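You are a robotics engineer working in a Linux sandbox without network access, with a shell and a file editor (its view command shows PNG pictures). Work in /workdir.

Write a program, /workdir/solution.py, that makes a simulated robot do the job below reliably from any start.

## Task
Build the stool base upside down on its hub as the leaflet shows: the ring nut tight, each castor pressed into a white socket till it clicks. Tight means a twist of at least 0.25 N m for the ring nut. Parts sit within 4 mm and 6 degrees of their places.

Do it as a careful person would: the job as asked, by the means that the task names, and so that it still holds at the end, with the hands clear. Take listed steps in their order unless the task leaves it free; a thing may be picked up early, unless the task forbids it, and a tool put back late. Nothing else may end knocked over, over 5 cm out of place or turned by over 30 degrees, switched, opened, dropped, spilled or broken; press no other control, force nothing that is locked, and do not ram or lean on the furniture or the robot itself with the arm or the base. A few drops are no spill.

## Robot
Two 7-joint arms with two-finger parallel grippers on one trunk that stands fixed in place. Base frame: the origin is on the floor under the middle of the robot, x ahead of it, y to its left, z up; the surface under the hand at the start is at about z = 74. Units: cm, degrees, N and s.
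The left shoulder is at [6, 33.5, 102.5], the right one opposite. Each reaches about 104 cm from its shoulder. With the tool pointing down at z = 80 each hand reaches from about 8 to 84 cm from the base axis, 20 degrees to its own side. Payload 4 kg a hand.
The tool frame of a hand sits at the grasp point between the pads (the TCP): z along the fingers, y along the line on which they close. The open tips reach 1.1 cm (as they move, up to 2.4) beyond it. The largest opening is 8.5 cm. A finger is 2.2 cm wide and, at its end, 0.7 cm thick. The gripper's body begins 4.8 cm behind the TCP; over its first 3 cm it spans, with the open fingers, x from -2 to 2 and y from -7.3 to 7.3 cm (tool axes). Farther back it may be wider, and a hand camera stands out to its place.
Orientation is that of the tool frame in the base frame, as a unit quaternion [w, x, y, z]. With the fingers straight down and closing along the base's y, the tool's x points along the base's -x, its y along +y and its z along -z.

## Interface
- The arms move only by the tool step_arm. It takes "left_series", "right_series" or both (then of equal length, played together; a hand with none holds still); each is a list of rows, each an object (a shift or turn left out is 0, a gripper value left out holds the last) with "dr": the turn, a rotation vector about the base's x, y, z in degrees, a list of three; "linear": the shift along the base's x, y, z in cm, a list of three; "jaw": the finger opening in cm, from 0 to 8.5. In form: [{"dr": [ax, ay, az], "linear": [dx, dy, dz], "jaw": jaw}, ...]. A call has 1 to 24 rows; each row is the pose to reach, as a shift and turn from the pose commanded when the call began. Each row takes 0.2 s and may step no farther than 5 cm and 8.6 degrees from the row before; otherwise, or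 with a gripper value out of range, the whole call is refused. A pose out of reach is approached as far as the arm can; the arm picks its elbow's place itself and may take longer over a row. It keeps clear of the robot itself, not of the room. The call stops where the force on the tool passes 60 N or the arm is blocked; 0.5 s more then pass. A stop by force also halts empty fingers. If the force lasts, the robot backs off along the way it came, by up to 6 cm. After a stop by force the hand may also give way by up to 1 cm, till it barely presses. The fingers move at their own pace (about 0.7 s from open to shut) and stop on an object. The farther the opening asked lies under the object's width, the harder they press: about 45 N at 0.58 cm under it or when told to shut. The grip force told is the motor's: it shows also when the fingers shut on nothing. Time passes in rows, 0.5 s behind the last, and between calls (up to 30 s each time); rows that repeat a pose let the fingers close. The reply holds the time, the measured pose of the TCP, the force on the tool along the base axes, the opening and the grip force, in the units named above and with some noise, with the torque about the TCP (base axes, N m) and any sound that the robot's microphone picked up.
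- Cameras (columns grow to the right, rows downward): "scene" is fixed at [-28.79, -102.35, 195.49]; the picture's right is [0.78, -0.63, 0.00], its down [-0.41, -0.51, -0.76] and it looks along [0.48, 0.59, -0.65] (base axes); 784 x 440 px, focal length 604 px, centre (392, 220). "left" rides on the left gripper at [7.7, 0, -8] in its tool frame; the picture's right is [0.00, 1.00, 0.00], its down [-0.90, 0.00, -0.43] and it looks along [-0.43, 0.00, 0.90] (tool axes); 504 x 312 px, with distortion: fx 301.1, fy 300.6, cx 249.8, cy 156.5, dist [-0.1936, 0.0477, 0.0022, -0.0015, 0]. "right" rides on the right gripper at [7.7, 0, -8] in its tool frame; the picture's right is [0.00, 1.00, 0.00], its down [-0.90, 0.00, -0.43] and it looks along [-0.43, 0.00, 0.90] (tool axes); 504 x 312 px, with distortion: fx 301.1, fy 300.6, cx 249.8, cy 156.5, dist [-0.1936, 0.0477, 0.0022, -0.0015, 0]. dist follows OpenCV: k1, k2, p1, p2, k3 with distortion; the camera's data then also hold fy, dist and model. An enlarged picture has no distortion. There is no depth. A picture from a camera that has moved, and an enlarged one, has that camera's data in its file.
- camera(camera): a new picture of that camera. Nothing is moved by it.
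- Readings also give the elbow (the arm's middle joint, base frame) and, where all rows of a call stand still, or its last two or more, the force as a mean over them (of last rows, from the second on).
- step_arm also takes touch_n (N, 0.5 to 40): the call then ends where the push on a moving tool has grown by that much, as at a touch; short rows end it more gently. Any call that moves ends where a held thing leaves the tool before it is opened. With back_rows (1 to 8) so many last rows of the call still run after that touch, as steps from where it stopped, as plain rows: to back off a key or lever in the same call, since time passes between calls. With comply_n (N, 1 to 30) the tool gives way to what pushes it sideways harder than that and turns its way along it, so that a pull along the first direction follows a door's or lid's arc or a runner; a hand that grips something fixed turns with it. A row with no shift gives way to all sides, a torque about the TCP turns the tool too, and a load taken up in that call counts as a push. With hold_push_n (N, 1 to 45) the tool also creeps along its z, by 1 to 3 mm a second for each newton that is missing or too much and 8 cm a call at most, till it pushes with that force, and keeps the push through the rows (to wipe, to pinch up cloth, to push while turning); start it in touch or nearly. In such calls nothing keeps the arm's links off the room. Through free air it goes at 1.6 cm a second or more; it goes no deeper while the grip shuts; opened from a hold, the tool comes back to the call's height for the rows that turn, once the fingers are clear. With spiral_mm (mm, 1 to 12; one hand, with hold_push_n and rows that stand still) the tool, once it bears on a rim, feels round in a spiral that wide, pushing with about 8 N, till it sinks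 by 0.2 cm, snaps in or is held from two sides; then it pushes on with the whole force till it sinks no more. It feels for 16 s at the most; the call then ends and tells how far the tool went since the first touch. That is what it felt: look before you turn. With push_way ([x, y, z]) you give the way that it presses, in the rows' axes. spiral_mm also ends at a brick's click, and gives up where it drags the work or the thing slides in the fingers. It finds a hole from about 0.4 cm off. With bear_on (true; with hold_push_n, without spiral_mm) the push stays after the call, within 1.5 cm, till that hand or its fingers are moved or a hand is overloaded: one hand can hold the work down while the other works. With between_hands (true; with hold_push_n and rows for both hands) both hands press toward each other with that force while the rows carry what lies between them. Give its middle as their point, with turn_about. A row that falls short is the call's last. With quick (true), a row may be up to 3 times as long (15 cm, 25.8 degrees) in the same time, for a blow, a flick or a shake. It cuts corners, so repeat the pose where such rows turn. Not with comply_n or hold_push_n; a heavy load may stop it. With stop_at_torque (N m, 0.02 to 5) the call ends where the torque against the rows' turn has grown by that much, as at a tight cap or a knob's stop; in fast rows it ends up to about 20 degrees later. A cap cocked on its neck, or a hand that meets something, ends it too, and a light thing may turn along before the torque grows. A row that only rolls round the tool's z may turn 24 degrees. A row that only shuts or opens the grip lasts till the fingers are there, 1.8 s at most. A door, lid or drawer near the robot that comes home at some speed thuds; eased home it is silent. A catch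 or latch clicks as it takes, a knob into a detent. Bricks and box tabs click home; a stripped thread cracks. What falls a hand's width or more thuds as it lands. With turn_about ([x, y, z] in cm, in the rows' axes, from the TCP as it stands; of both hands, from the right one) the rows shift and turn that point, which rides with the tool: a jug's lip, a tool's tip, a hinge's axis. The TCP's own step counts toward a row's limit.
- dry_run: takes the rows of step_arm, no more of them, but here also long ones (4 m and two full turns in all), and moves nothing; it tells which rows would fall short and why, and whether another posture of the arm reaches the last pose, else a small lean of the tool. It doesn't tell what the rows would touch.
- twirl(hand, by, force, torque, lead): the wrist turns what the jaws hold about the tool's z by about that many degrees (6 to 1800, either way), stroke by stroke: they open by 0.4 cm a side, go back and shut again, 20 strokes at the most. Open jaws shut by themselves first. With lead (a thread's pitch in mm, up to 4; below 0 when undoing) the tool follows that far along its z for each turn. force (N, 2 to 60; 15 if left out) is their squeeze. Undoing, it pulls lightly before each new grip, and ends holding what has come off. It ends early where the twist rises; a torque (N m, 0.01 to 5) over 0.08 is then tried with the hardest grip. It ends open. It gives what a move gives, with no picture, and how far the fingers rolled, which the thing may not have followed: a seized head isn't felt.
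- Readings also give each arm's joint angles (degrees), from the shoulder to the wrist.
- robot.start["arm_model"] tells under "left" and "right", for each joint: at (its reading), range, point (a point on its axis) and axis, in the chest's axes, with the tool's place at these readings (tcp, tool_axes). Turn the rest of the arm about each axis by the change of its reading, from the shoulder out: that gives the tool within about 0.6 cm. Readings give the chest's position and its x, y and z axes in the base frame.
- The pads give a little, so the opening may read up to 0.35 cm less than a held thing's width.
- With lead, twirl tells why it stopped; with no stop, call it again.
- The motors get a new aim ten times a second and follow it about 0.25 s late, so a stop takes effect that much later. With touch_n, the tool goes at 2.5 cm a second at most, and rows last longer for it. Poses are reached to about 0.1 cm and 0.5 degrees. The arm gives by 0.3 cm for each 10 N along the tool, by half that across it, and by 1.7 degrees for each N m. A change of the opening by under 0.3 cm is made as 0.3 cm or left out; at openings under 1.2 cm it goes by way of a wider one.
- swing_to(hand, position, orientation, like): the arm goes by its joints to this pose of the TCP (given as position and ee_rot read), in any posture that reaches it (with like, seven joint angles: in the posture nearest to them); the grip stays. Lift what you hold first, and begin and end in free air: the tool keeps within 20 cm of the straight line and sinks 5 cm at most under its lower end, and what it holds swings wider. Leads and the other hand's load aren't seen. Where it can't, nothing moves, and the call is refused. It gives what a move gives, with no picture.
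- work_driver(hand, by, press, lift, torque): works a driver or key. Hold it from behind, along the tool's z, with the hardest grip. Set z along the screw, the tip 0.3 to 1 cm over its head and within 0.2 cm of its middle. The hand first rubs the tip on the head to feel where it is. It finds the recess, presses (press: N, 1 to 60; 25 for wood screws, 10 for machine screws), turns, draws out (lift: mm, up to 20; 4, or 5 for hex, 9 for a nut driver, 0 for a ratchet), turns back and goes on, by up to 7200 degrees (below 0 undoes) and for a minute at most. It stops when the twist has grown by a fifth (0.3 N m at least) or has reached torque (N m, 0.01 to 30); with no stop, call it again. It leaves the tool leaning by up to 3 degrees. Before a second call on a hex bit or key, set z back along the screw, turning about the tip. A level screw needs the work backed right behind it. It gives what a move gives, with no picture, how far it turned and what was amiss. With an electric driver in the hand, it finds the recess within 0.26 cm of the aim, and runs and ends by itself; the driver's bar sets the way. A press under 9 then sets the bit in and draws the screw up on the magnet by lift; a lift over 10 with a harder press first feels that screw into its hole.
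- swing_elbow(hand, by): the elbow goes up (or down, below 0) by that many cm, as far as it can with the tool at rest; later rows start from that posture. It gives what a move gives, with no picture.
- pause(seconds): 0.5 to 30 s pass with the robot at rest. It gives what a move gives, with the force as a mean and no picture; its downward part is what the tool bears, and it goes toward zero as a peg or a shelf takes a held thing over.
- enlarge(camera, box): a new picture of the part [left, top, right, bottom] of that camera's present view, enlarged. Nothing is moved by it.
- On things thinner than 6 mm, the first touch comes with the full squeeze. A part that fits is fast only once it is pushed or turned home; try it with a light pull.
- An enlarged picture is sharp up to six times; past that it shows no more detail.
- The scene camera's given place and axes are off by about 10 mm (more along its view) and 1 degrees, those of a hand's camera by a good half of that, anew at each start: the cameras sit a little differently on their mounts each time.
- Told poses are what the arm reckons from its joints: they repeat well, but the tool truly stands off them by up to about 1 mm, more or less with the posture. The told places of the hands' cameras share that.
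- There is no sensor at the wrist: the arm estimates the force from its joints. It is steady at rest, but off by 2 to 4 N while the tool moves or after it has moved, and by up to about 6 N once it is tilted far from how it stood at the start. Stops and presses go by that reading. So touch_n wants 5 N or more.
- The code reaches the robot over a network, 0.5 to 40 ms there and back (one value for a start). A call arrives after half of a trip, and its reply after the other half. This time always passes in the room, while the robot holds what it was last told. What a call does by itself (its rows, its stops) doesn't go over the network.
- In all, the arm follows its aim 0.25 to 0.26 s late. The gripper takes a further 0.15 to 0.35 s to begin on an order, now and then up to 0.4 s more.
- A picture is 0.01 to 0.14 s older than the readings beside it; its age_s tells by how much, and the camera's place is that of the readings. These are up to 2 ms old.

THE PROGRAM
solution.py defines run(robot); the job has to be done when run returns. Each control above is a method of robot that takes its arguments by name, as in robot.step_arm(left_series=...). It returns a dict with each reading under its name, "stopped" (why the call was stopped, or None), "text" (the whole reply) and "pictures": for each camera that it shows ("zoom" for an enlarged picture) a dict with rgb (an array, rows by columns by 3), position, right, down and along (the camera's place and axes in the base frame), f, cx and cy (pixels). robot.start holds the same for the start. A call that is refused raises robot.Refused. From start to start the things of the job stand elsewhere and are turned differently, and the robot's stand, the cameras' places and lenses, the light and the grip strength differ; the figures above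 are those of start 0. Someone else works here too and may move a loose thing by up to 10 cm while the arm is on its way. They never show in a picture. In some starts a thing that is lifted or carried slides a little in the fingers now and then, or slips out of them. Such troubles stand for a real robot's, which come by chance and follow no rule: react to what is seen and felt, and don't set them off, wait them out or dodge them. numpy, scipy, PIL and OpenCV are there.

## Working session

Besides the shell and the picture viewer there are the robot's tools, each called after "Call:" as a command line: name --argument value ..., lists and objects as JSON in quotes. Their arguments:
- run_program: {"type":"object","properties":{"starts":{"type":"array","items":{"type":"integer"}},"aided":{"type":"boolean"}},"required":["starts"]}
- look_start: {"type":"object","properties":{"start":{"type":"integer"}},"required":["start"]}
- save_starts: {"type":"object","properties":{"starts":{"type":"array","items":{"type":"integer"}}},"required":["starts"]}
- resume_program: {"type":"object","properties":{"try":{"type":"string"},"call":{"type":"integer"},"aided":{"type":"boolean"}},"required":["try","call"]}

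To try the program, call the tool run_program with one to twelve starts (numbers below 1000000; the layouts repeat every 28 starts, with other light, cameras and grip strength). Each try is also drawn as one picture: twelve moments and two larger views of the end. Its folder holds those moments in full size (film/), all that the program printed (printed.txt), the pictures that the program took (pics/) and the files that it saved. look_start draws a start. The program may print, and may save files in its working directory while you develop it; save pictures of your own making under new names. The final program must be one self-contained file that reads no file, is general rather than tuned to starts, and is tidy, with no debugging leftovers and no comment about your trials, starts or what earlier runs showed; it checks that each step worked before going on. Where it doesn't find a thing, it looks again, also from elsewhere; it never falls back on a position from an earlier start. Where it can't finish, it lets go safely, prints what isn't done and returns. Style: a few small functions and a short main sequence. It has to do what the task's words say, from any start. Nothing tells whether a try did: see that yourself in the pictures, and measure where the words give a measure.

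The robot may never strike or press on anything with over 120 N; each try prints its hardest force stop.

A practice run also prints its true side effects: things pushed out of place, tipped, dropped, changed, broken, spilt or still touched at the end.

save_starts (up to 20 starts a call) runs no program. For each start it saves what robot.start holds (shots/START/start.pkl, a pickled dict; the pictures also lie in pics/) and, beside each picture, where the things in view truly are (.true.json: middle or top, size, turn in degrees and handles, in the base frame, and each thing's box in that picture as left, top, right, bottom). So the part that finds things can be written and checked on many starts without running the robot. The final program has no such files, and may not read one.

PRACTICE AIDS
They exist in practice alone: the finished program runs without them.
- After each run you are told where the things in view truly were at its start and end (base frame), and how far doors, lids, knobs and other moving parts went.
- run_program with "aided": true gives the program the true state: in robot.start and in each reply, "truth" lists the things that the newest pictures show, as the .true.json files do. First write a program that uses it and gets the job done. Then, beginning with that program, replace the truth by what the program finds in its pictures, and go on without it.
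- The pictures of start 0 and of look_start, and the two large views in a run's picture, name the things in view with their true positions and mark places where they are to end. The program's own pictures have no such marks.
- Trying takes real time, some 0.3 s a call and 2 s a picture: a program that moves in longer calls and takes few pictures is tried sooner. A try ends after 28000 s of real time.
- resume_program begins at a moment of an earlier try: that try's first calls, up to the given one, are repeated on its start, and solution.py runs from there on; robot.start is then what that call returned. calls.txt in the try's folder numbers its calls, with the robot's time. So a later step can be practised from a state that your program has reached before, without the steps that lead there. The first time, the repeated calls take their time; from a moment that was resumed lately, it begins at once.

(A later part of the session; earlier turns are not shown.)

View /workdir/v/a.png

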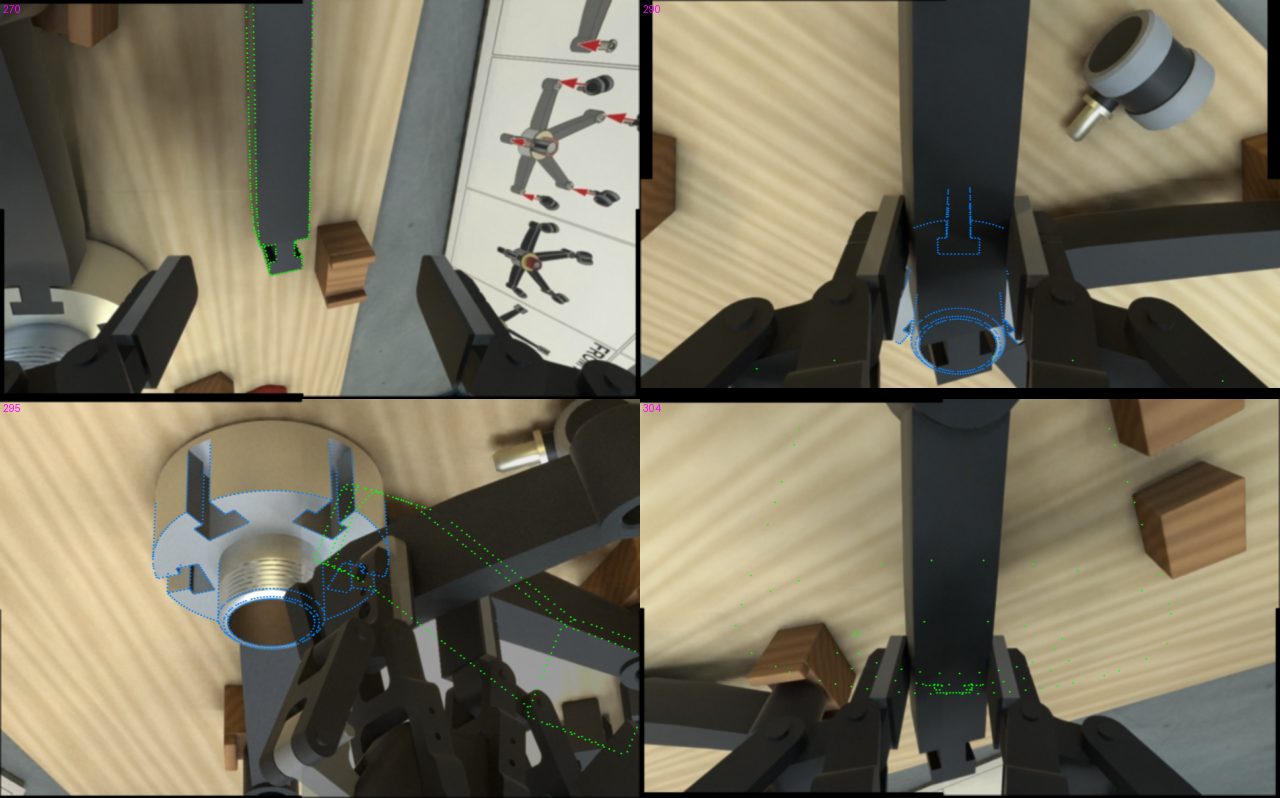

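Call:
run_program --starts '[56,57,58,87,60,63,64,65,66,67,68,69]' --aided true

```text
start 56: the program ran to its end; ended at 1410 s after 1011 calls; force stops 0; side effects: none; picture: runs/037_start56/film.png
truly, at the start (base frame, cm): stool leg middle [50.0, 33.4, 76.8], turned 82.0 degrees; white socket middle [69.7, -15.7, 76.1], turned -155.0 degrees; stool leg middle [56.3, 39.8, 77.8], turned 90.0 degrees; white socket middle [75.4, -22.8, 76.1], turned 99.0 degrees; stool leg middle [62.4, 39.8, 77.8], turned 90.0 degrees; white socket middle [71.6, -29.5, 76.1], turned 0.0 degrees; stool leg middle [76.2, 36.5, 76.8], turned 156.0 degrees; white socket middle [74.6, -41.0, 75.2], turned 146.0 degrees; stool leg middle [84.2, -9.0, 76.8], turned -50.0 degrees; white socket middle [78.0, -31.8, 76.1], turned 66.0 degrees; clamp plate middle [54.5, -17.8, 75.4], turned -90.0 degrees; stool castor middle [53.3, -44.0, 76.0], turned 79.0 degrees; stool castor middle [53.2, -21.2, 77.9], turned -116.0 degrees; stool castor middle [67.2, -10.4, 76.9], turned 118.0 degrees; stool castor middle [58.8, -28.2, 78.4], turned 0.0 degrees; stool castor middle [66.5, -30.5, 77.0], turned 87.0 degrees
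truly, at the end (base frame, cm): stool leg middle [71.2, 18.3, 78.4], turned 72.0 degrees; white socket middle [52.5, 18.5, 80.5], turned -123.0 degrees; stool leg middle [58.1, 14.1, 78.4], turned 143.0 degrees; white socket middle [73.4, 25.1, 80.5], turned 166.0 degrees; stool leg middle [57.9, 0.2, 78.4], turned -145.0 degrees; white socket middle [52.0, -4.0, 80.5], turned -144.0 degrees; stool leg middle [79.3, 6.8, 78.4], turned -1.0 degrees; white socket middle [73.2, -11.0, 80.5], turned -157.0 degrees; stool leg middle [71.0, -4.2, 78.4], turned -73.0 degrees; white socket middle [86.5, 6.7, 80.5], turned 47.0 degrees; clamp plate middle [67.6, 7.1, 79.4], turned -160.0 degrees; stool castor middle [72.3, -10.2, 83.1], turned 137.0 degrees; stool castor middle [85.5, 7.3, 83.1], turned 150.0 degrees; stool castor middle [51.8, -2.8, 83.1], turned 97.0 degrees; stool castor middle [74.3, 25.9, 83.1], turned 43.0 degrees; stool castor middle [52.6, 17.3, 83.1], turned -79.0 degrees
[103 200s 384] survey [67.56  7.04 79.05] r[0.  0.  0.2] [1, 1, 5, 5, 5] drift [ 0.03 -0.12  0.08] [0.02 0.03 0.07]
[1001 1403s] The stool base is built.
[1004 1410s 2514] end [1, 1, 5, 5, 5] aside cc presses 5

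start 57: the program ran to its end; ended at 1336 s after 1000 calls; force stops 0; side effects: none; picture: runs/037_start57/film.png
truly, at the start (base frame, cm): stool leg middle [50.2, 44.8, 77.8], turned 90.0 degrees; white socket middle [78.6, -13.6, 76.1], turned -70.0 degrees; stool leg middle [56.3, 44.8, 77.8], turned 90.0 degrees; white socket middle [71.6, -15.7, 76.1], turned 69.0 degrees; stool leg middle [62.4, 44.8, 77.8], turned 90.0 degrees; white socket middle [83.1, -13.5, 76.1], turned -175.0 degrees; stool leg middle [84.5, 25.9, 76.8], turned -90.0 degrees; white socket middle [77.7, -37.4, 75.2], turned 62.0 degrees; stool leg middle [78.1, 47.1, 76.8], turned 30.0 degrees; white socket middle [76.5, -32.4, 76.1], turned 171.0 degrees; clamp plate middle [53.0, -14.5, 75.4], turned -8.0 degrees; stool castor middle [45.5, -35.7, 76.0], turned 44.0 degrees; stool castor middle [60.1, -25.9, 76.9], turned -13.0 degrees; stool castor middle [62.3, -2.9, 76.9], turned -70.0 degrees; stool castor middle [68.7, -22.5, 76.9], turned -94.0 degrees; stool castor middle [65.1, -37.0, 76.0], turned -124.0 degrees
truly, at the end (base frame, cm): stool leg middle [71.4, 23.1, 78.4], turned 71.0 degrees; white socket middle [73.8, 29.9, 80.5], turned 50.0 degrees; stool leg middle [58.1, 19.0, 78.4], turned 144.0 degrees; white socket middle [86.5, 11.7, 80.5], turned 133.0 degrees; stool leg middle [57.8, 5.3, 78.4], turned -145.0 degrees; white socket middle [51.9, 1.2, 80.5], turned -12.0 degrees; stool leg middle [70.9, 0.7, 78.4], turned -73.0 degrees; stool leg middle [79.3, 11.8, 78.4], turned 0.0 degrees; clamp plate middle [67.4, 12.0, 79.4], turned -51.0 degrees; stool castor middle [72.5, -7.3, 83.1], turned -117.0 degrees; stool castor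 middle [51.1, 0.2, 83.1], turned -128.0 degrees; stool castor middle [85.6, 10.9, 83.1], turned -135.0 degrees; stool castor middle [52.8, 22.1, 83.1], turned -66.0 degrees; stool castor middle [72.8, 29.1, 83.1], turned -137.0 degrees; ring nut middle [67.5, 12.0, 80.9], turned 80.0 degrees
[100 195s 392] survey [67.48 11.98 79.02] r[ 0.  0. -0.] [1, 1, 5, 5, 5] drift [ 0.09 -0.07 -0.04] [-0.1   0.19 -0.02]
[710 953s 1819] lower socket r 1.03 [ 0.4 -0.2  1.5]
[987 1328s] The stool base is built.
[991 1336s 2446] end [1, 1, 5, 5, 5] aside c presses 6

start 58: the program ran to its end; ended at 1992 s after 1349 calls; force stops 0; side effects: none; picture: runs/037_start58/film.png
truly, at the start (base frame, cm): stool leg middle [50.6, 30.2, 76.8], turned 86.0 degrees; white socket middle [59.8, -34.9, 76.1], turned -95.0 degrees; stool leg middle [56.3, 34.8, 77.8], turned 90.0 degrees; white socket middle [63.7, -34.8, 76.1], turned -73.0 degrees; stool leg middle [62.4, 34.8, 77.8], turned 90.0 degrees; white socket middle [82.2, -34.6, 76.1], turned 33.0 degrees; stool leg middle [68.5, 34.8, 77.8], turned 90.0 degrees; white socket middle [47.9, -45.6, 75.2], turned -170.0 degrees; stool leg middle [83.0, 29.7, 76.8], turned 120.0 degrees; white socket middle [72.4, -48.9, 75.2], turned 168.0 degrees; clamp plate middle [50.3, -19.0, 75.4], turned -83.0 degrees; stool castor middle [61.1, -12.5, 76.9], turned -32.0 degrees; stool castor middle [53.1, -34.8, 77.8], turned 126.0 degrees; stool castor middle [58.1, -48.1, 76.0], turned -3.0 degrees; stool castor middle [65.6, -29.2, 76.9], turned 108.0 degrees; stool castor middle [77.7, -47.7, 76.0], turned 71.0 degrees
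truly, at the end (base frame, cm): stool leg middle [79.3, 1.8, 78.4], turned -1.0 degrees; white socket middle [51.9, -8.8, 80.5], turned 158.0 degrees; stool leg middle [71.3, 13.2, 78.4], turned 71.0 degrees; white socket middle [52.3, 13.4, 80.5], turned 87.0 degrees; stool leg middle [57.9, -4.7, 78.4], turned -146.0 degrees; white socket middle [86.6, 1.7, 80.5], turned 84.0 degrees; stool leg middle [58.0, 9.1, 78.4], turned 143.0 degrees; stool leg middle [71.0, -9.2, 78.4], turned -73.0 degrees; white socket middle [73.0, -16.1, 80.5], turned 66.0 degrees; clamp plate middle [67.4, 2.0, 79.4], turned -16.0 degrees; stool castor middle [53.0, 14.3, 83.1], turned 54.0 degrees; stool castor middle [87.7, 2.0, 83.1], turned 13.0 degrees; stool castor middle [51.5, -7.7, 83.1], turned 111.0 degrees; stool castor middle [72.6, 19.5, 83.1], turned -155.0 degrees; stool castor middle [72.6, -14.9, 83.1], turned 108.0 degrees; ring nut middle [67.5, 2.0, 80.9], turned -126.0 degrees
[103 211s 394] survey [67.44  2.04 79.03] r[ 0.   0.  -0.2] [1, 1, 5, 4, 5] drift [ 0.05 -0.05  0.16] [-0.    0.18  0.02]
[367 474s] fit_leg: the left hand fell short
[1268 1868s 3023] look_for castor [67.44  2.04 79.03]
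[1338 1982s] The stool base is built.
[1341 1992s 3248] end [1, 1, 5, 5, 5] aside ccc presses 6

start 87: the program ran to its end; ended at 1631 s after 1158 calls; force stops 0; side effects: none; picture: runs/037_start87/film.png
truly, at the start (base frame, cm): stool leg middle [50.2, 34.8, 77.8], turned 90.0 degrees; white socket middle [67.7, -22.4, 76.1], turned -1.0 degrees; stool leg middle [56.3, 34.8, 77.8], turned 90.0 degrees; white socket middle [73.2, -22.2, 76.1], turned 102.0 degrees; stool leg middle [62.4, 34.8, 77.8], turned 90.0 degrees; white socket middle [68.7, -27.1, 76.1], turned -97.0 degrees; stool leg middle [81.0, 14.3, 76.8], turned -135.0 degrees; white socket middle [79.5, -41.6, 76.1], turned -6.0 degrees; stool leg middle [73.8, 35.4, 77.8], turned 76.0 degrees; white socket middle [63.6, -15.9, 76.1], turned -63.0 degrees; clamp plate middle [54.5, -22.8, 75.4], turned -90.0 degrees; stool castor middle [61.4, -9.5, 76.9], turned -12.0 degrees; stool castor middle [56.3, -32.0, 77.8], turned -63.0 degrees; stool castor middle [67.2, -46.5, 76.0], turned -171.0 degrees; stool castor middle [81.2, -33.2, 76.9], turned 58.0 degrees; stool castor middle [64.8, -35.5, 76.9], turned -29.0 degrees
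truly, at the end (base frame, cm): stool leg middle [58.1, 9.1, 78.4], turned 143.0 degrees; white socket middle [73.5, 20.1, 80.5], turned 144.0 degrees; stool leg middle [58.0, -4.7, 78.4], turned -145.0 degrees; white socket middle [52.4, 13.5, 80.5], turned 125.0 degrees; stool leg middle [71.2, 13.3, 78.4], turned 72.0 degrees; white socket middle [52.1, -8.9, 80.5], turned 109.0 degrees; stool leg middle [79.3, 1.8, 78.4], turned -1.0 degrees; white socket middle [73.2, -16.1, 80.5], turned 45.0 degrees; stool leg middle [71.0, -9.2, 78.4], turned -73.0 degrees; white socket middle [86.6, 1.7, 80.5], turned -8.0 degrees; clamp plate middle [67.6, 2.1, 79.4], turned -180.0 degrees; stool castor middle [52.8, -7.9, 83.1], turned 50.0 degrees; stool castor middle [87.7, 1.9, 83.1], turned 13.0 degrees; stool castor middle [73.1, 19.0, 83.1], turned -109.0 degrees; stool castor middle [53.1, 14.5, 83.1], turned 55.0 degrees; stool castor middle [72.5, -15.0, 83.1], turned 119.0 degrees
[102 222s 433] survey [67.47  1.99 78.98] r[ 0.   0.  -0.2] [1, 1, 5, 5, 5] drift [ 0.   -0.11 -0.05] [-0.07  0.13  0.07]
[343 486s] fit_leg: the leg can't be made out in the fingers
[1008 1407s] fit_castor: the left hand  in row 2 (left hand): the held thing left the tool; 
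[1030 1453s 2523] look_for castor [58.62 23.88 87.15]
[1149 1626s] The stool base is built.
[1152 1631s 2729] end [1, 1, 5, 5, 5] aside ccc presses 5

start 60: the program ran to its end; ended at 1455 s after 1066 calls; force stops 0; side effects: none; picture: runs/037_start60/film.png
truly, at the start (base frame, cm): stool leg middle [47.7, 30.6, 77.4], turned 66.0 degrees; white socket middle [78.2, -33.4, 76.1], turned -119.0 degrees; stool leg middle [56.3, 29.8, 77.8], turned 90.0 degrees; white socket middle [76.5, -25.5, 76.1], turned 34.0 degrees; stool leg middle [63.7, 24.1, 76.8], turned -103.0 degrees; white socket middle [84.2, -27.4, 76.1], turned -139.0 degrees; stool leg middle [84.7, 21.1, 76.8], turned 72.0 degrees; white socket middle [77.8, -44.5, 76.1], turned -10.0 degrees; stool leg middle [74.6, 29.8, 77.8], turned 90.0 degrees; white socket middle [83.0, -46.1, 76.1], turned -156.0 degrees; clamp plate middle [54.5, -27.8, 75.4], turned -90.0 degrees; stool castor middle [51.8, -52.5, 77.2], turned -170.0 degrees; stool castor middle [46.4, -51.5, 76.0], turned 48.0 degrees; stool castor middle [66.3, -51.0, 76.1], turned -122.0 degrees; stool castor middle [58.8, -38.2, 78.4], turned 0.0 degrees; stool castor middle [45.9, -37.8, 76.0], turned -111.0 degrees
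truly, at the end (base frame, cm): stool leg middle [57.8, -9.7, 78.4], turned -145.0 degrees; white socket middle [86.5, -3.3, 80.5], turned -119.0 degrees; stool leg middle [58.1, 4.1, 78.4], turned 143.0 degrees; white socket middle [73.1, -21.0, 80.5], turned 0.0 degrees; stool leg middle [79.3, -3.2, 78.4], turned 0.0 degrees; white socket middle [52.0, -13.8, 80.5], turned -42.0 degrees; stool leg middle [70.9, -14.2, 78.4], turned -72.0 degrees; white socket middle [73.8, 14.9, 80.5], turned 101.0 degrees; stool leg middle [71.4, 8.1, 78.4], turned 71.0 degrees; white socket middle [52.4, 8.5, 80.5], turned -61.0 degrees; clamp plate middle [67.4, -3.0, 79.4], turned -32.0 degrees; stool castor middle [53.1, -14.0, 83.1], turned -10.0 degrees; stool castor middle [72.2, -20.2, 83.1], turned 136.0 degrees; stool castor middle [73.3, 13.8, 83.1], turned -109.0 degrees; stool castor middle [87.7, -2.9, 83.1], turned 15.0 degrees; stool castor middle [53.2, 7.5, 83.1], turned -50.0 degrees
[102 213s 383] survey [67.43 -3.08 78.99] r[ 0.   0.  -0.2] [1, 1, 5, 5, 5] drift [ 0.05 -0.06 -0.05] [-0.07  0.23  0.06]
[636 863s] fit_socket: the socket wasn't caught
[1056 1444s] The stool base is built.
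[1059 1455s 2548] end [1, 1, 5, 5, 5] aside cccc presses 5

start 63: the program ran to its end; ended at 3606 s after 2018 calls; force stops 0; side effects: star castor2 on the floor; picture: runs/037_start63/film.png
truly, at the start (base frame, cm): stool leg middle [50.2, 44.8, 77.8], turned 90.0 degrees; white socket middle [78.7, -19.2, 76.1], turned -83.0 degrees; stool leg middle [56.3, 44.8, 77.8], turned 90.0 degrees; white socket middle [71.5, -20.9, 76.1], turned -154.0 degrees; stool leg middle [62.4, 44.8, 77.8], turned 90.0 degrees; white socket middle [82.9, -23.7, 76.1], turned 156.0 degrees; stool leg middle [81.4, 35.4, 76.8], turned -106.0 degrees; white socket middle [82.1, -32.7, 76.1], turned 72.0 degrees; stool leg middle [68.8, 37.9, 76.8], turned 88.0 degrees; white socket middle [66.5, -42.2, 74.9], turned 110.0 degrees; clamp plate middle [54.5, -12.8, 75.4], turned -90.0 degrees; stool castor middle [53.8, -37.8, 76.0], turned -174.0 degrees; stool castor middle [63.5, -45.1, 76.0], turned 119.0 degrees; stool castor middle [58.8, -30.5, 78.4], turned 0.0 degrees; stool castor middle [63.4, -23.2, 76.9], turned 139.0 degrees; stool castor middle [66.4, -36.9, 77.2], turned 176.0 degrees
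truly, at the end (base frame, cm): stool leg middle [71.4, 23.3, 78.4], turned 71.0 degrees; stool leg middle [58.1, 19.1, 78.4], turned 144.0 degrees; white socket middle [86.4, 11.9, 80.5], turned -59.0 degrees; stool leg middle [57.8, 5.3, 78.4], turned -145.0 degrees; stool leg middle [79.2, 12.0, 78.4], turned -1.0 degrees; white socket middle [52.3, 23.3, 80.5], turned -37.0 degrees; stool leg middle [71.0, 0.8, 78.4], turned -73.0 degrees; white socket middle [52.0, 1.1, 80.5], turned -18.0 degrees; clamp plate middle [67.5, 12.2, 79.4], turned 26.0 degrees; stool castor middle [72.8, -7.3, 83.1], turned -102.0 degrees; stool castor middle [45.3, -15.7, 2.1], turned 22.0 degrees; stool castor middle [74.7, 30.9, 83.1], turned 42.0 degrees; stool castor middle [85.5, 11.0, 83.1], turned -136.0 degrees; stool castor middle [52.7, 24.4, 83.1], turned 70.0 degrees; ring nut middle [67.5, 12.1, 80.9], turned 30.0 degrees; slotted hub middle [67.5, 12.1, 78.4], turned -91.0 degrees
[99 198s 419] survey [67.46 12.07 79.02] r[0. 0. 0.] [1, 1, 5, 4, 5] drift [ 0.   -0.07  0.02] [0.04 0.05 0.03]
[641 920s] fit_socket: the right arm's swing  (right hand): the held thing left the tool; 
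[664 955s 1813] look_for socket [ 76.9  -12.79  93.04]
[853 1209s] fit_castor: the left hand  in row 3 (left hand): the held thing left the tool; 
[1034 1589s 2605] look_for castor [52.52 12.62 92.96]
[1138 1745s] fit_castor: the right hand fell short
[1449 2380s] fit_castor: a castor is missing
[1664 2850s] fit_castor: a castor is missing
[1880 3314s] fit_castor: a castor is missing
[2007 3606s] run:1815 run:1718 persist:1702 fit_castor:1687 _dfetch:1792 fetch:1507 g:1776 look_for:1248 look_round:1222 face:1158 go:1154 travel:1057 reach:984 move:974 step:962 _dcall:1742 KeyboardInterrupt('cap')
[2007 3606s 5048] end [1, 1, 5, 4, 5] aside cc presses 5

start 64: the program ran to its end; ended at 1675 s after 1161 calls; force stops 0; side effects: none; picture: runs/037_start64/film.png
truly, at the start (base frame, cm): stool leg middle [50.2, 44.8, 77.8], turned 90.0 degrees; white socket middle [77.3, -16.5, 76.1], turned -93.0 degrees; stool leg middle [56.3, 44.8, 77.8], turned 90.0 degrees; white socket middle [82.6, -18.9, 76.1], turned -139.0 degrees; stool leg middle [62.4, 44.8, 77.8], turned 90.0 degrees; white socket middle [71.5, -18.1, 76.1], turned 161.0 degrees; stool leg middle [68.5, 44.8, 77.8], turned 90.0 degrees; white socket middle [77.6, -38.4, 75.2], turned 120.0 degrees; stool leg middle [76.3, 46.2, 77.9], turned 115.0 degrees; white socket middle [67.6, -38.0, 75.2], turned -120.0 degrees; clamp plate middle [54.5, -12.8, 75.4], turned -90.0 degrees; stool castor middle [64.9, -6.9, 76.9], turned -71.0 degrees; stool castor middle [45.1, -22.3, 76.1], turned 164.0 degrees; stool castor middle [56.9, -34.9, 76.0], turned -35.0 degrees; stool castor middle [75.3, -11.6, 76.9], turned 74.0 degrees; stool castor middle [66.9, -28.0, 76.9],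 turned -3.0 degrees
truly, at the end (base frame, cm): stool leg middle [71.4, 23.2, 78.4], turned 71.0 degrees; white socket middle [73.8, 30.0, 80.5], turned -143.0 degrees; stool leg middle [57.8, 5.2, 78.4], turned -145.0 degrees; white socket middle [52.5, 23.4, 80.5], turned -74.0 degrees; stool leg middle [71.0, 0.7, 78.4], turned -73.0 degrees; white socket middle [86.6, 11.7, 80.5], turned -127.0 degrees; stool leg middle [58.2, 19.1, 78.4], turned 143.0 degrees; white socket middle [52.0, 1.1, 80.5], turned -118.0 degrees; stool leg middle [79.4, 11.8, 78.4], turned -1.0 degrees; white socket middle [73.2, -6.2, 80.5], turned -179.0 degrees; clamp plate middle [67.5, 12.1, 79.4], turned 150.0 degrees; stool castor middle [85.7, 10.8, 83.1], turned -135.0 degrees; stool castor middle [73.4, 28.8, 83.1], turned -106.0 degrees; stool castor middle [53.0, 22.3, 83.1], turned -66.0 degrees; stool castor middle [72.9, -5.0, 83.1], turned 106.0 degrees; stool castor middle [52.4, -0.1, 83.1], turned -70.0 degrees
[101 190s 375] survey [67.52 12.12 79.05] r[0. 0. 0.] [1, 1, 5, 5, 5] drift [-0.   -0.08  0.09] [ 0.11  0.14 -0.05]
[255 375s] fit_leg: the left hand  in row 5 (left hand): the held thing left the tool; 
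[278 418s 792] look_for leg [56.24 40.06 84.91]
[997 1415s] fit_castor: the right hand  in row 1 (right hand): the held thing left the tool; 
[1021 1464s 2497] look_for castor [ 68.1  -28.22  84.74]
[1148 1668s] The stool base is built.
[1151 1675s 2731] end [1, 1, 5, 5, 5] aside ccccc presses 5

start 65: the program ran to its end; ended at 1375 s after 1033 calls; force stops 0; side effects: none; picture: runs/037_start65/film.png
truly, at the start (base frame, cm): stool leg middle [50.2, 44.8, 77.8], turned 90.0 degrees; white socket middle [73.2, -13.5, 76.1], turned -90.0 degrees; stool leg middle [56.3, 44.8, 77.8], turned 90.0 degrees; white socket middle [78.3, -13.9, 76.1], turned -153.0 degrees; stool leg middle [62.4, 44.8, 77.8], turned 90.0 degrees; white socket middle [69.5, -24.9, 76.1], turned -169.0 degrees; stool leg middle [67.3, 39.4, 76.8], turned 92.0 degrees; white socket middle [61.8, -37.5, 75.2], turned 12.0 degrees; stool leg middle [81.9, 43.8, 77.3], turned 128.0 degrees; white socket middle [66.4, -38.0, 75.2], turned -100.0 degrees; clamp plate middle [50.4, -10.3, 75.4], turned -124.0 degrees; stool castor middle [63.3, -6.7, 76.9], turned 75.0 degrees; stool castor middle [57.3, 1.1, 76.9], turned 58.0 degrees; stool castor middle [52.0, -26.3, 78.2], turned 84.0 degrees; stool castor middle [80.3, -24.7, 76.9], turned 121.0 degrees; stool castor middle [77.9, -36.7, 76.0], turned 97.0 degrees
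truly, at the end (base frame, cm): stool leg middle [71.3, 23.3, 78.4], turned 71.0 degrees; white socket middle [73.6, 30.1, 80.5], turned 68.0 degrees; stool leg middle [58.0, 19.0, 78.4], turned 143.0 degrees; white socket middle [86.6, 12.2, 80.5], turned -110.0 degrees; stool leg middle [71.1, 0.8, 78.4], turned -73.0 degrees; stool leg middle [58.0, 5.2, 78.4], turned -145.0 degrees; white socket middle [52.1, 1.1, 80.5], turned -108.0 degrees; stool leg middle [79.4, 12.1, 78.4], turned 0.0 degrees; clamp plate middle [67.6, 12.1, 79.4], turned 12.0 degrees; stool castor middle [52.8, 22.3, 83.1], turned -65.0 degrees; stool castor middle [85.4, 11.9, 83.1], turned -166.0 degrees; stool castor middle [53.0, 1.8, 83.1], turned 37.0 degrees; stool castor middle [73.0, -7.3, 83.1], turned -101.0 degrees; stool castor middle [72.5, 29.5, 83.1], turned -153.0 degrees; ring nut middle [67.5, 12.0, 80.9], turned -157.0 degrees
[101 199s 417] survey [67.48 12.02 78.99] r[0. 0. 0.] [1, 1, 5, 5, 5] drift [ 0.05 -0.04  0.  ] [0.05 0.07 0.11]
[1023 1368s] The stool base is built.
[1027 1375s 2515] end [1, 1, 5, 5, 5] aside ccc presses 5

start 66: the program ran to its end; ended at 1253 s after 968 calls; force stops 0; side effects: none; picture: runs/037_start66/film.png
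truly, at the start (base frame, cm): stool leg middle [50.2, 44.8, 77.8], turned 90.0 degrees; white socket middle [77.2, -18.7, 76.1], turned -50.0 degrees; stool leg middle [56.3, 44.8, 77.8], turned 90.0 degrees; white socket middle [74.4, -12.7, 76.1], turned -61.0 degrees; stool leg middle [62.4, 44.8, 77.8], turned 90.0 degrees; white socket middle [84.4, -23.9, 76.1], turned 161.0 degrees; stool leg middle [68.5, 44.8, 77.8], turned 90.0 degrees; white socket middle [61.1, -2.2, 76.1], turned -133.0 degrees; stool leg middle [79.5, 38.4, 76.8], turned 88.0 degrees; white socket middle [70.6, -32.3, 76.1], turned -117.0 degrees; clamp plate middle [54.5, -12.8, 75.4], turned -90.0 degrees; stool castor middle [56.0, -35.2, 76.0], turned -146.0 degrees; stool castor middle [63.5, -40.4, 76.0], turned 125.0 degrees; stool castor middle [79.9, -36.5, 76.0], turned -77.0 degrees; stool castor middle [58.8, -23.2, 78.4], turned 0.0 degrees; stool castor middle [47.0, -25.1, 76.5], turned 160.0 degrees
truly, at the end (base frame, cm): stool leg middle [71.3, 23.3, 78.4], turned 71.0 degrees; white socket middle [73.1, -6.1, 80.5], turned -72.0 degrees; stool leg middle [58.0, 19.2, 78.4], turned 143.0 degrees; stool leg middle [57.8, 5.2, 78.4], turned -145.0 degrees; stool leg middle [71.0, 0.8, 78.4], turned -73.0 degrees; white socket middle [86.5, 11.8, 80.5], turned -90.0 degrees; stool leg middle [79.3, 11.9, 78.4], turned -1.0 degrees; white socket middle [52.0, 1.1, 80.5], turned 91.0 degrees; clamp plate middle [67.5, 12.1, 79.4], turned -143.0 degrees; stool castor middle [52.2, 22.3, 83.1], turned -94.0 degrees; stool castor middle [85.4, 11.2, 83.1], turned -150.0 degrees; stool castor middle [52.6, 0.1, 83.1], turned -56.0 degrees; stool castor middle [74.6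, 30.9, 83.1], turned 42.0 degrees; stool castor middle [72.8, -4.9, 83.1], turned 107.0 degrees; ring nut middle [67.5, 12.1, 80.9], turned -8.0 degrees
[101 191s 368] survey [67.48 12.09 79.02] r[0.  0.  0.1] [1, 1, 5, 5, 5] drift [ 0.04 -0.1   0.11] [ 0.07  0.07 -0.04]
[964 1247s] The stool base is built.
[967 1253s 2328] end [1, 1, 5, 5, 5] aside c presses 6

start 67: the program ran to its end; ended at 1490 s after 1093 calls; force stops 0; side effects: none; picture: runs/037_start67/film.png
truly, at the start (base frame, cm): stool leg middle [48.4, 19.6, 76.6], turned -108.0 degrees; white socket middle [75.1, -26.1, 76.1], turned -139.0 degrees; stool leg middle [56.3, 29.8, 77.8], turned 90.0 degrees; white socket middle [79.1, -35.8, 76.1], turned -57.0 degrees; stool leg middle [62.4, 29.8, 77.8], turned 90.0 degrees; white socket middle [83.2, -31.0, 76.1], turned 23.0 degrees; stool leg middle [68.5, 29.8, 77.8], turned 90.0 degrees; white socket middle [75.8, -47.0, 76.1], turned -152.0 degrees; stool leg middle [85.0, 28.8, 76.6], turned -25.0 degrees; white socket middle [63.6, -51.4, 75.2], turned -21.0 degrees; clamp plate middle [52.1, -24.5, 75.4], turned -132.0 degrees; stool castor middle [55.0, -53.9, 76.0], turned 116.0 degrees; stool castor middle [47.5, -48.8, 76.3], turned -89.0 degrees; stool castor middle [76.8, -53.7, 76.0], turned -178.0 degrees; stool castor middle [58.8, -38.2, 78.4], turned 0.0 degrees; stool castor middle [63.5, -21.7, 76.9], turned -71.0 degrees
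truly, at the end (base frame, cm): stool leg middle [57.8, -9.8, 78.4], turned -145.0 degrees; white socket middle [51.9, -13.9, 80.5], turned -58.0 degrees; stool leg middle [71.0, -14.3, 78.4], turned -73.0 degrees; white socket middle [86.5, -3.2, 80.5], turned -23.0 degrees; stool leg middle [58.1, 4.1, 78.4], turned 143.0 degrees; white socket middle [73.8, 15.0, 80.5], turned 71.0 degrees; stool leg middle [71.3, 8.1, 78.4], turned 71.0 degrees; stool leg middle [79.3, -3.1, 78.4], turned -1.0 degrees; clamp plate middle [67.5, -3.0, 79.4], turned -111.0 degrees; stool castor middle [52.8, 7.4, 83.1], turned -67.0 degrees; stool castor middle [52.3, -15.0, 83.1], turned -70.0 degrees; stool castor middle [73.1, -22.3, 83.1], turned -90.0 degrees; stool castor middle [87.7, -2.9, 83.1], turned 14.0 degrees; stool castor middle [72.6, 14.7, 83.1], turned -167.0 degrees; ring nut middle [67.5, -3.0, 80.9], turned 174.0 degrees
[103 221s 428] survey [67.43 -2.98 78.96] r[ 0.   0.  -0.4] [1, 1, 5, 5, 5] drift [ 0.08  0.01 -0.03] [-0.06  0.09  0.05]
[182 326s 623] look_for leg [68.48 29.69 77.78]
[761 1068s] fit_socket: the right hand  in row 5 (right hand): the held thing left the tool; 
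[784 1103s 2015] look_for socket [ 74.71 -26.42  85.41]
[1084 1483s] The stool base is built.
[1088 1490s 2578] end [1, 1, 5, 5, 5] aside ls presses 5

start 68: the program ran to its end; ended at 1626 s after 1081 calls; force stops 0; side effects: star castor3 is still touched; picture: runs/037_start68/film.png
truly, at the start (base frame, cm): stool leg middle [50.2, 39.8, 77.8], turned 90.0 degrees; white socket middle [72.1, -16.2, 76.1], turned -12.0 degrees; stool leg middle [56.3, 39.8, 77.8], turned 90.0 degrees; white socket middle [84.2, -20.9, 76.1], turned 96.0 degrees; stool leg middle [62.4, 39.8, 77.8], turned 90.0 degrees; white socket middle [77.0, -16.1, 76.1], turned -108.0 degrees; stool leg middle [69.6, 30.4, 76.8], turned -103.0 degrees; white socket middle [66.9, -33.8, 76.1], turned 100.0 degrees; stool leg middle [82.2, 3.6, 76.8], turned -91.0 degrees; white socket middle [73.5, -33.4, 76.1], turned 134.0 degrees; clamp plate middle [50.8, -15.7, 75.4], turned 146.0 degrees; stool castor middle [50.5, -41.3, 76.0], turned 154.0 degrees; stool castor middle [45.1, -29.3, 76.0], turned 111.0 degrees; stool castor middle [79.0, -38.9, 76.6], turned -104.0 degrees; stool castor middle [60.5, -25.9, 76.9], turned -29.0 degrees; stool castor middle [60.7, -41.1, 77.1], turned 68.0 degrees
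truly, at the end (base frame, cm): stool leg middle [58.1, 14.2, 78.4], turned 143.0 degrees; white socket middle [73.7, 24.8, 80.5], turned -30.0 degrees; stool leg middle [57.8, 0.3, 78.4], turned -145.0 degrees; stool leg middle [71.3, 18.0, 78.4], turned 71.0 degrees; white socket middle [52.4, 18.5, 80.5], turned 32.0 degrees; stool leg middle [70.9, -4.2, 78.4], turned -73.0 degrees; white socket middle [51.9, -3.9, 80.5], turned -33.0 degrees; stool leg middle [79.3, 7.0, 78.4], turned 1.0 degrees; white socket middle [73.0, -11.2, 80.5], turned 173.0 degrees; clamp plate middle [67.5, 7.1, 79.4], turned 40.0 degrees; stool castor middle [85.3, 7.0, 83.1], turned -178.0 degrees; stool castor middle [55.7, -28.4, 110.0], turned -19.0 degrees; stool castor middle [60.5, -25.9, 76.9], turned -29.0 degrees; stool castor middle [60.7, -41.1, 77.1], turned 68.0 degrees; ring nut middle [67.5, 7.0, 80.9], turned -159.0 degrees
[100 196s 354] survey [67.53  7.05 78.93] r[0.  0.  0.1] [1, 1, 5, 5, 5] drift [-0.01 -0.1   0.07] [-0.05  0.09 -0.03]
[340 440s] fit_leg: the leg can't be made out in the fingers
[834 1155s] fit_castor: the fingers met something over the castor
[869 1215s] fit_castor: the fingers met something over the castor
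[905 1281s] fit_castor: the fingers met something over the castor
[970 1375s 2371] lower castor r 1.97 [-1.6  1.8 -1.1]
[1009 1404s 2436] lower castor r 1.95 [-0.7  1.1 -0.4]
[1011 1414s 2476] lower castor r 1.95 [-1.6  2.   1.7]
[1038 1434s 2512] lower castor r 1.84 [-0.6  0.9  1.4]
[1044 1457s] fit_castor: the castor didn't click
[1058 1475s] fit_castor: there is no place for the castor
[1061 1501s] fit_castor: there is no place for the castor
[1064 1523s] fit_castor: there is no place for the castor
[1066 1542s] fit_castor: there is no place for the castor
[1068 1560s] fit_castor: there is no place for the castor
[1070 1578s] fit_castor: there is no place for the castor
[1070 1578s] Gave up, as fit_castor failed time and again. Not fitted: 4 x castor.
[1074 1626s 2883] end [1, 1, 5, 1, 5] aside None presses 5

start 69: the program ran to its end; ended at 1390 s after 1023 calls; force stops 0; side effects: none; picture: runs/037_start69/film.png
truly, at the start (base frame, cm): stool leg middle [50.2, 34.8, 77.8], turned 90.0 degrees; white socket middle [68.9, -34.1, 76.1], turned 61.0 degrees; stool leg middle [56.3, 34.8, 77.8], turned 90.0 degrees; white socket middle [79.6, -20.8, 76.1], turned -1.0 degrees; stool leg middle [62.4, 34.8, 77.8], turned 90.0 degrees; white socket middle [80.4, -30.2, 76.1], turned 3.0 degrees; stool leg middle [68.5, 34.8, 77.8], turned 90.0 degrees; white socket middle [65.1, -48.6, 75.2], turned 125.0 degrees; stool leg middle [83.8, 37.0, 76.6], turned -2.0 degrees; white socket middle [49.7, -46.4, 75.2], turned 15.0 degrees; clamp plate middle [50.7, -19.9, 75.4], turned -134.0 degrees; stool castor middle [51.8, -40.5, 78.4], turned 0.0 degrees; stool castor middle [64.1, -8.7, 77.0], turned 46.0 degrees; stool castor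 middle [77.5, -47.3, 76.0], turned 10.0 degrees; stool castor middle [58.8, -33.2, 78.4], turned 0.0 degrees; stool castor middle [60.2, -46.5, 76.1], turned 131.0 degrees
truly, at the end (base frame, cm): stool leg middle [58.1, 9.1, 78.4], turned 143.0 degrees; white socket middle [73.8, 20.1, 80.5], turned 178.0 degrees; stool leg middle [57.9, -4.7, 78.4], turned -145.0 degrees; white socket middle [52.0, -8.9, 80.5], turned 117.0 degrees; stool leg middle [71.4, 13.2, 78.4], turned 71.0 degrees; white socket middle [86.6, 2.0, 80.5], turned 11.0 degrees; stool leg middle [79.4, 2.0, 78.4], turned 0.0 degrees; stool leg middle [71.0, -9.3, 78.4], turned -73.0 degrees; clamp plate middle [67.6, 2.1, 79.4], turned -113.0 degrees; stool castor middle [72.3, -17.0, 83.1], turned -132.0 degrees; stool castor middle [85.4, 1.9, 83.1], turned -178.0 degrees; stool castor middle [51.6, -7.7, 83.1], turned 109.0 degrees; stool castor middle [74.6, 20.8, 83.1], turned 43.0 degrees; stool castor middle [53.4, 14.0, 83.1], turned 27.0 degrees; ring nut middle [67.6, 2.0, 80.9], turned -9.0 degrees
[103 222s 460] survey [67.44  2.08 79.01] r[ 0.  0. -0.] [1, 1, 5, 5, 5] drift [-0.08 -0.03  0.01] [0.05 0.07 0.03]
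[305 442s] fit_leg: the leg wasn't caught
[1019 1380s] The stool base is built.
[1022 1390s 2482] end [1, 1, 5, 5, 5] aside cc presses 5
```

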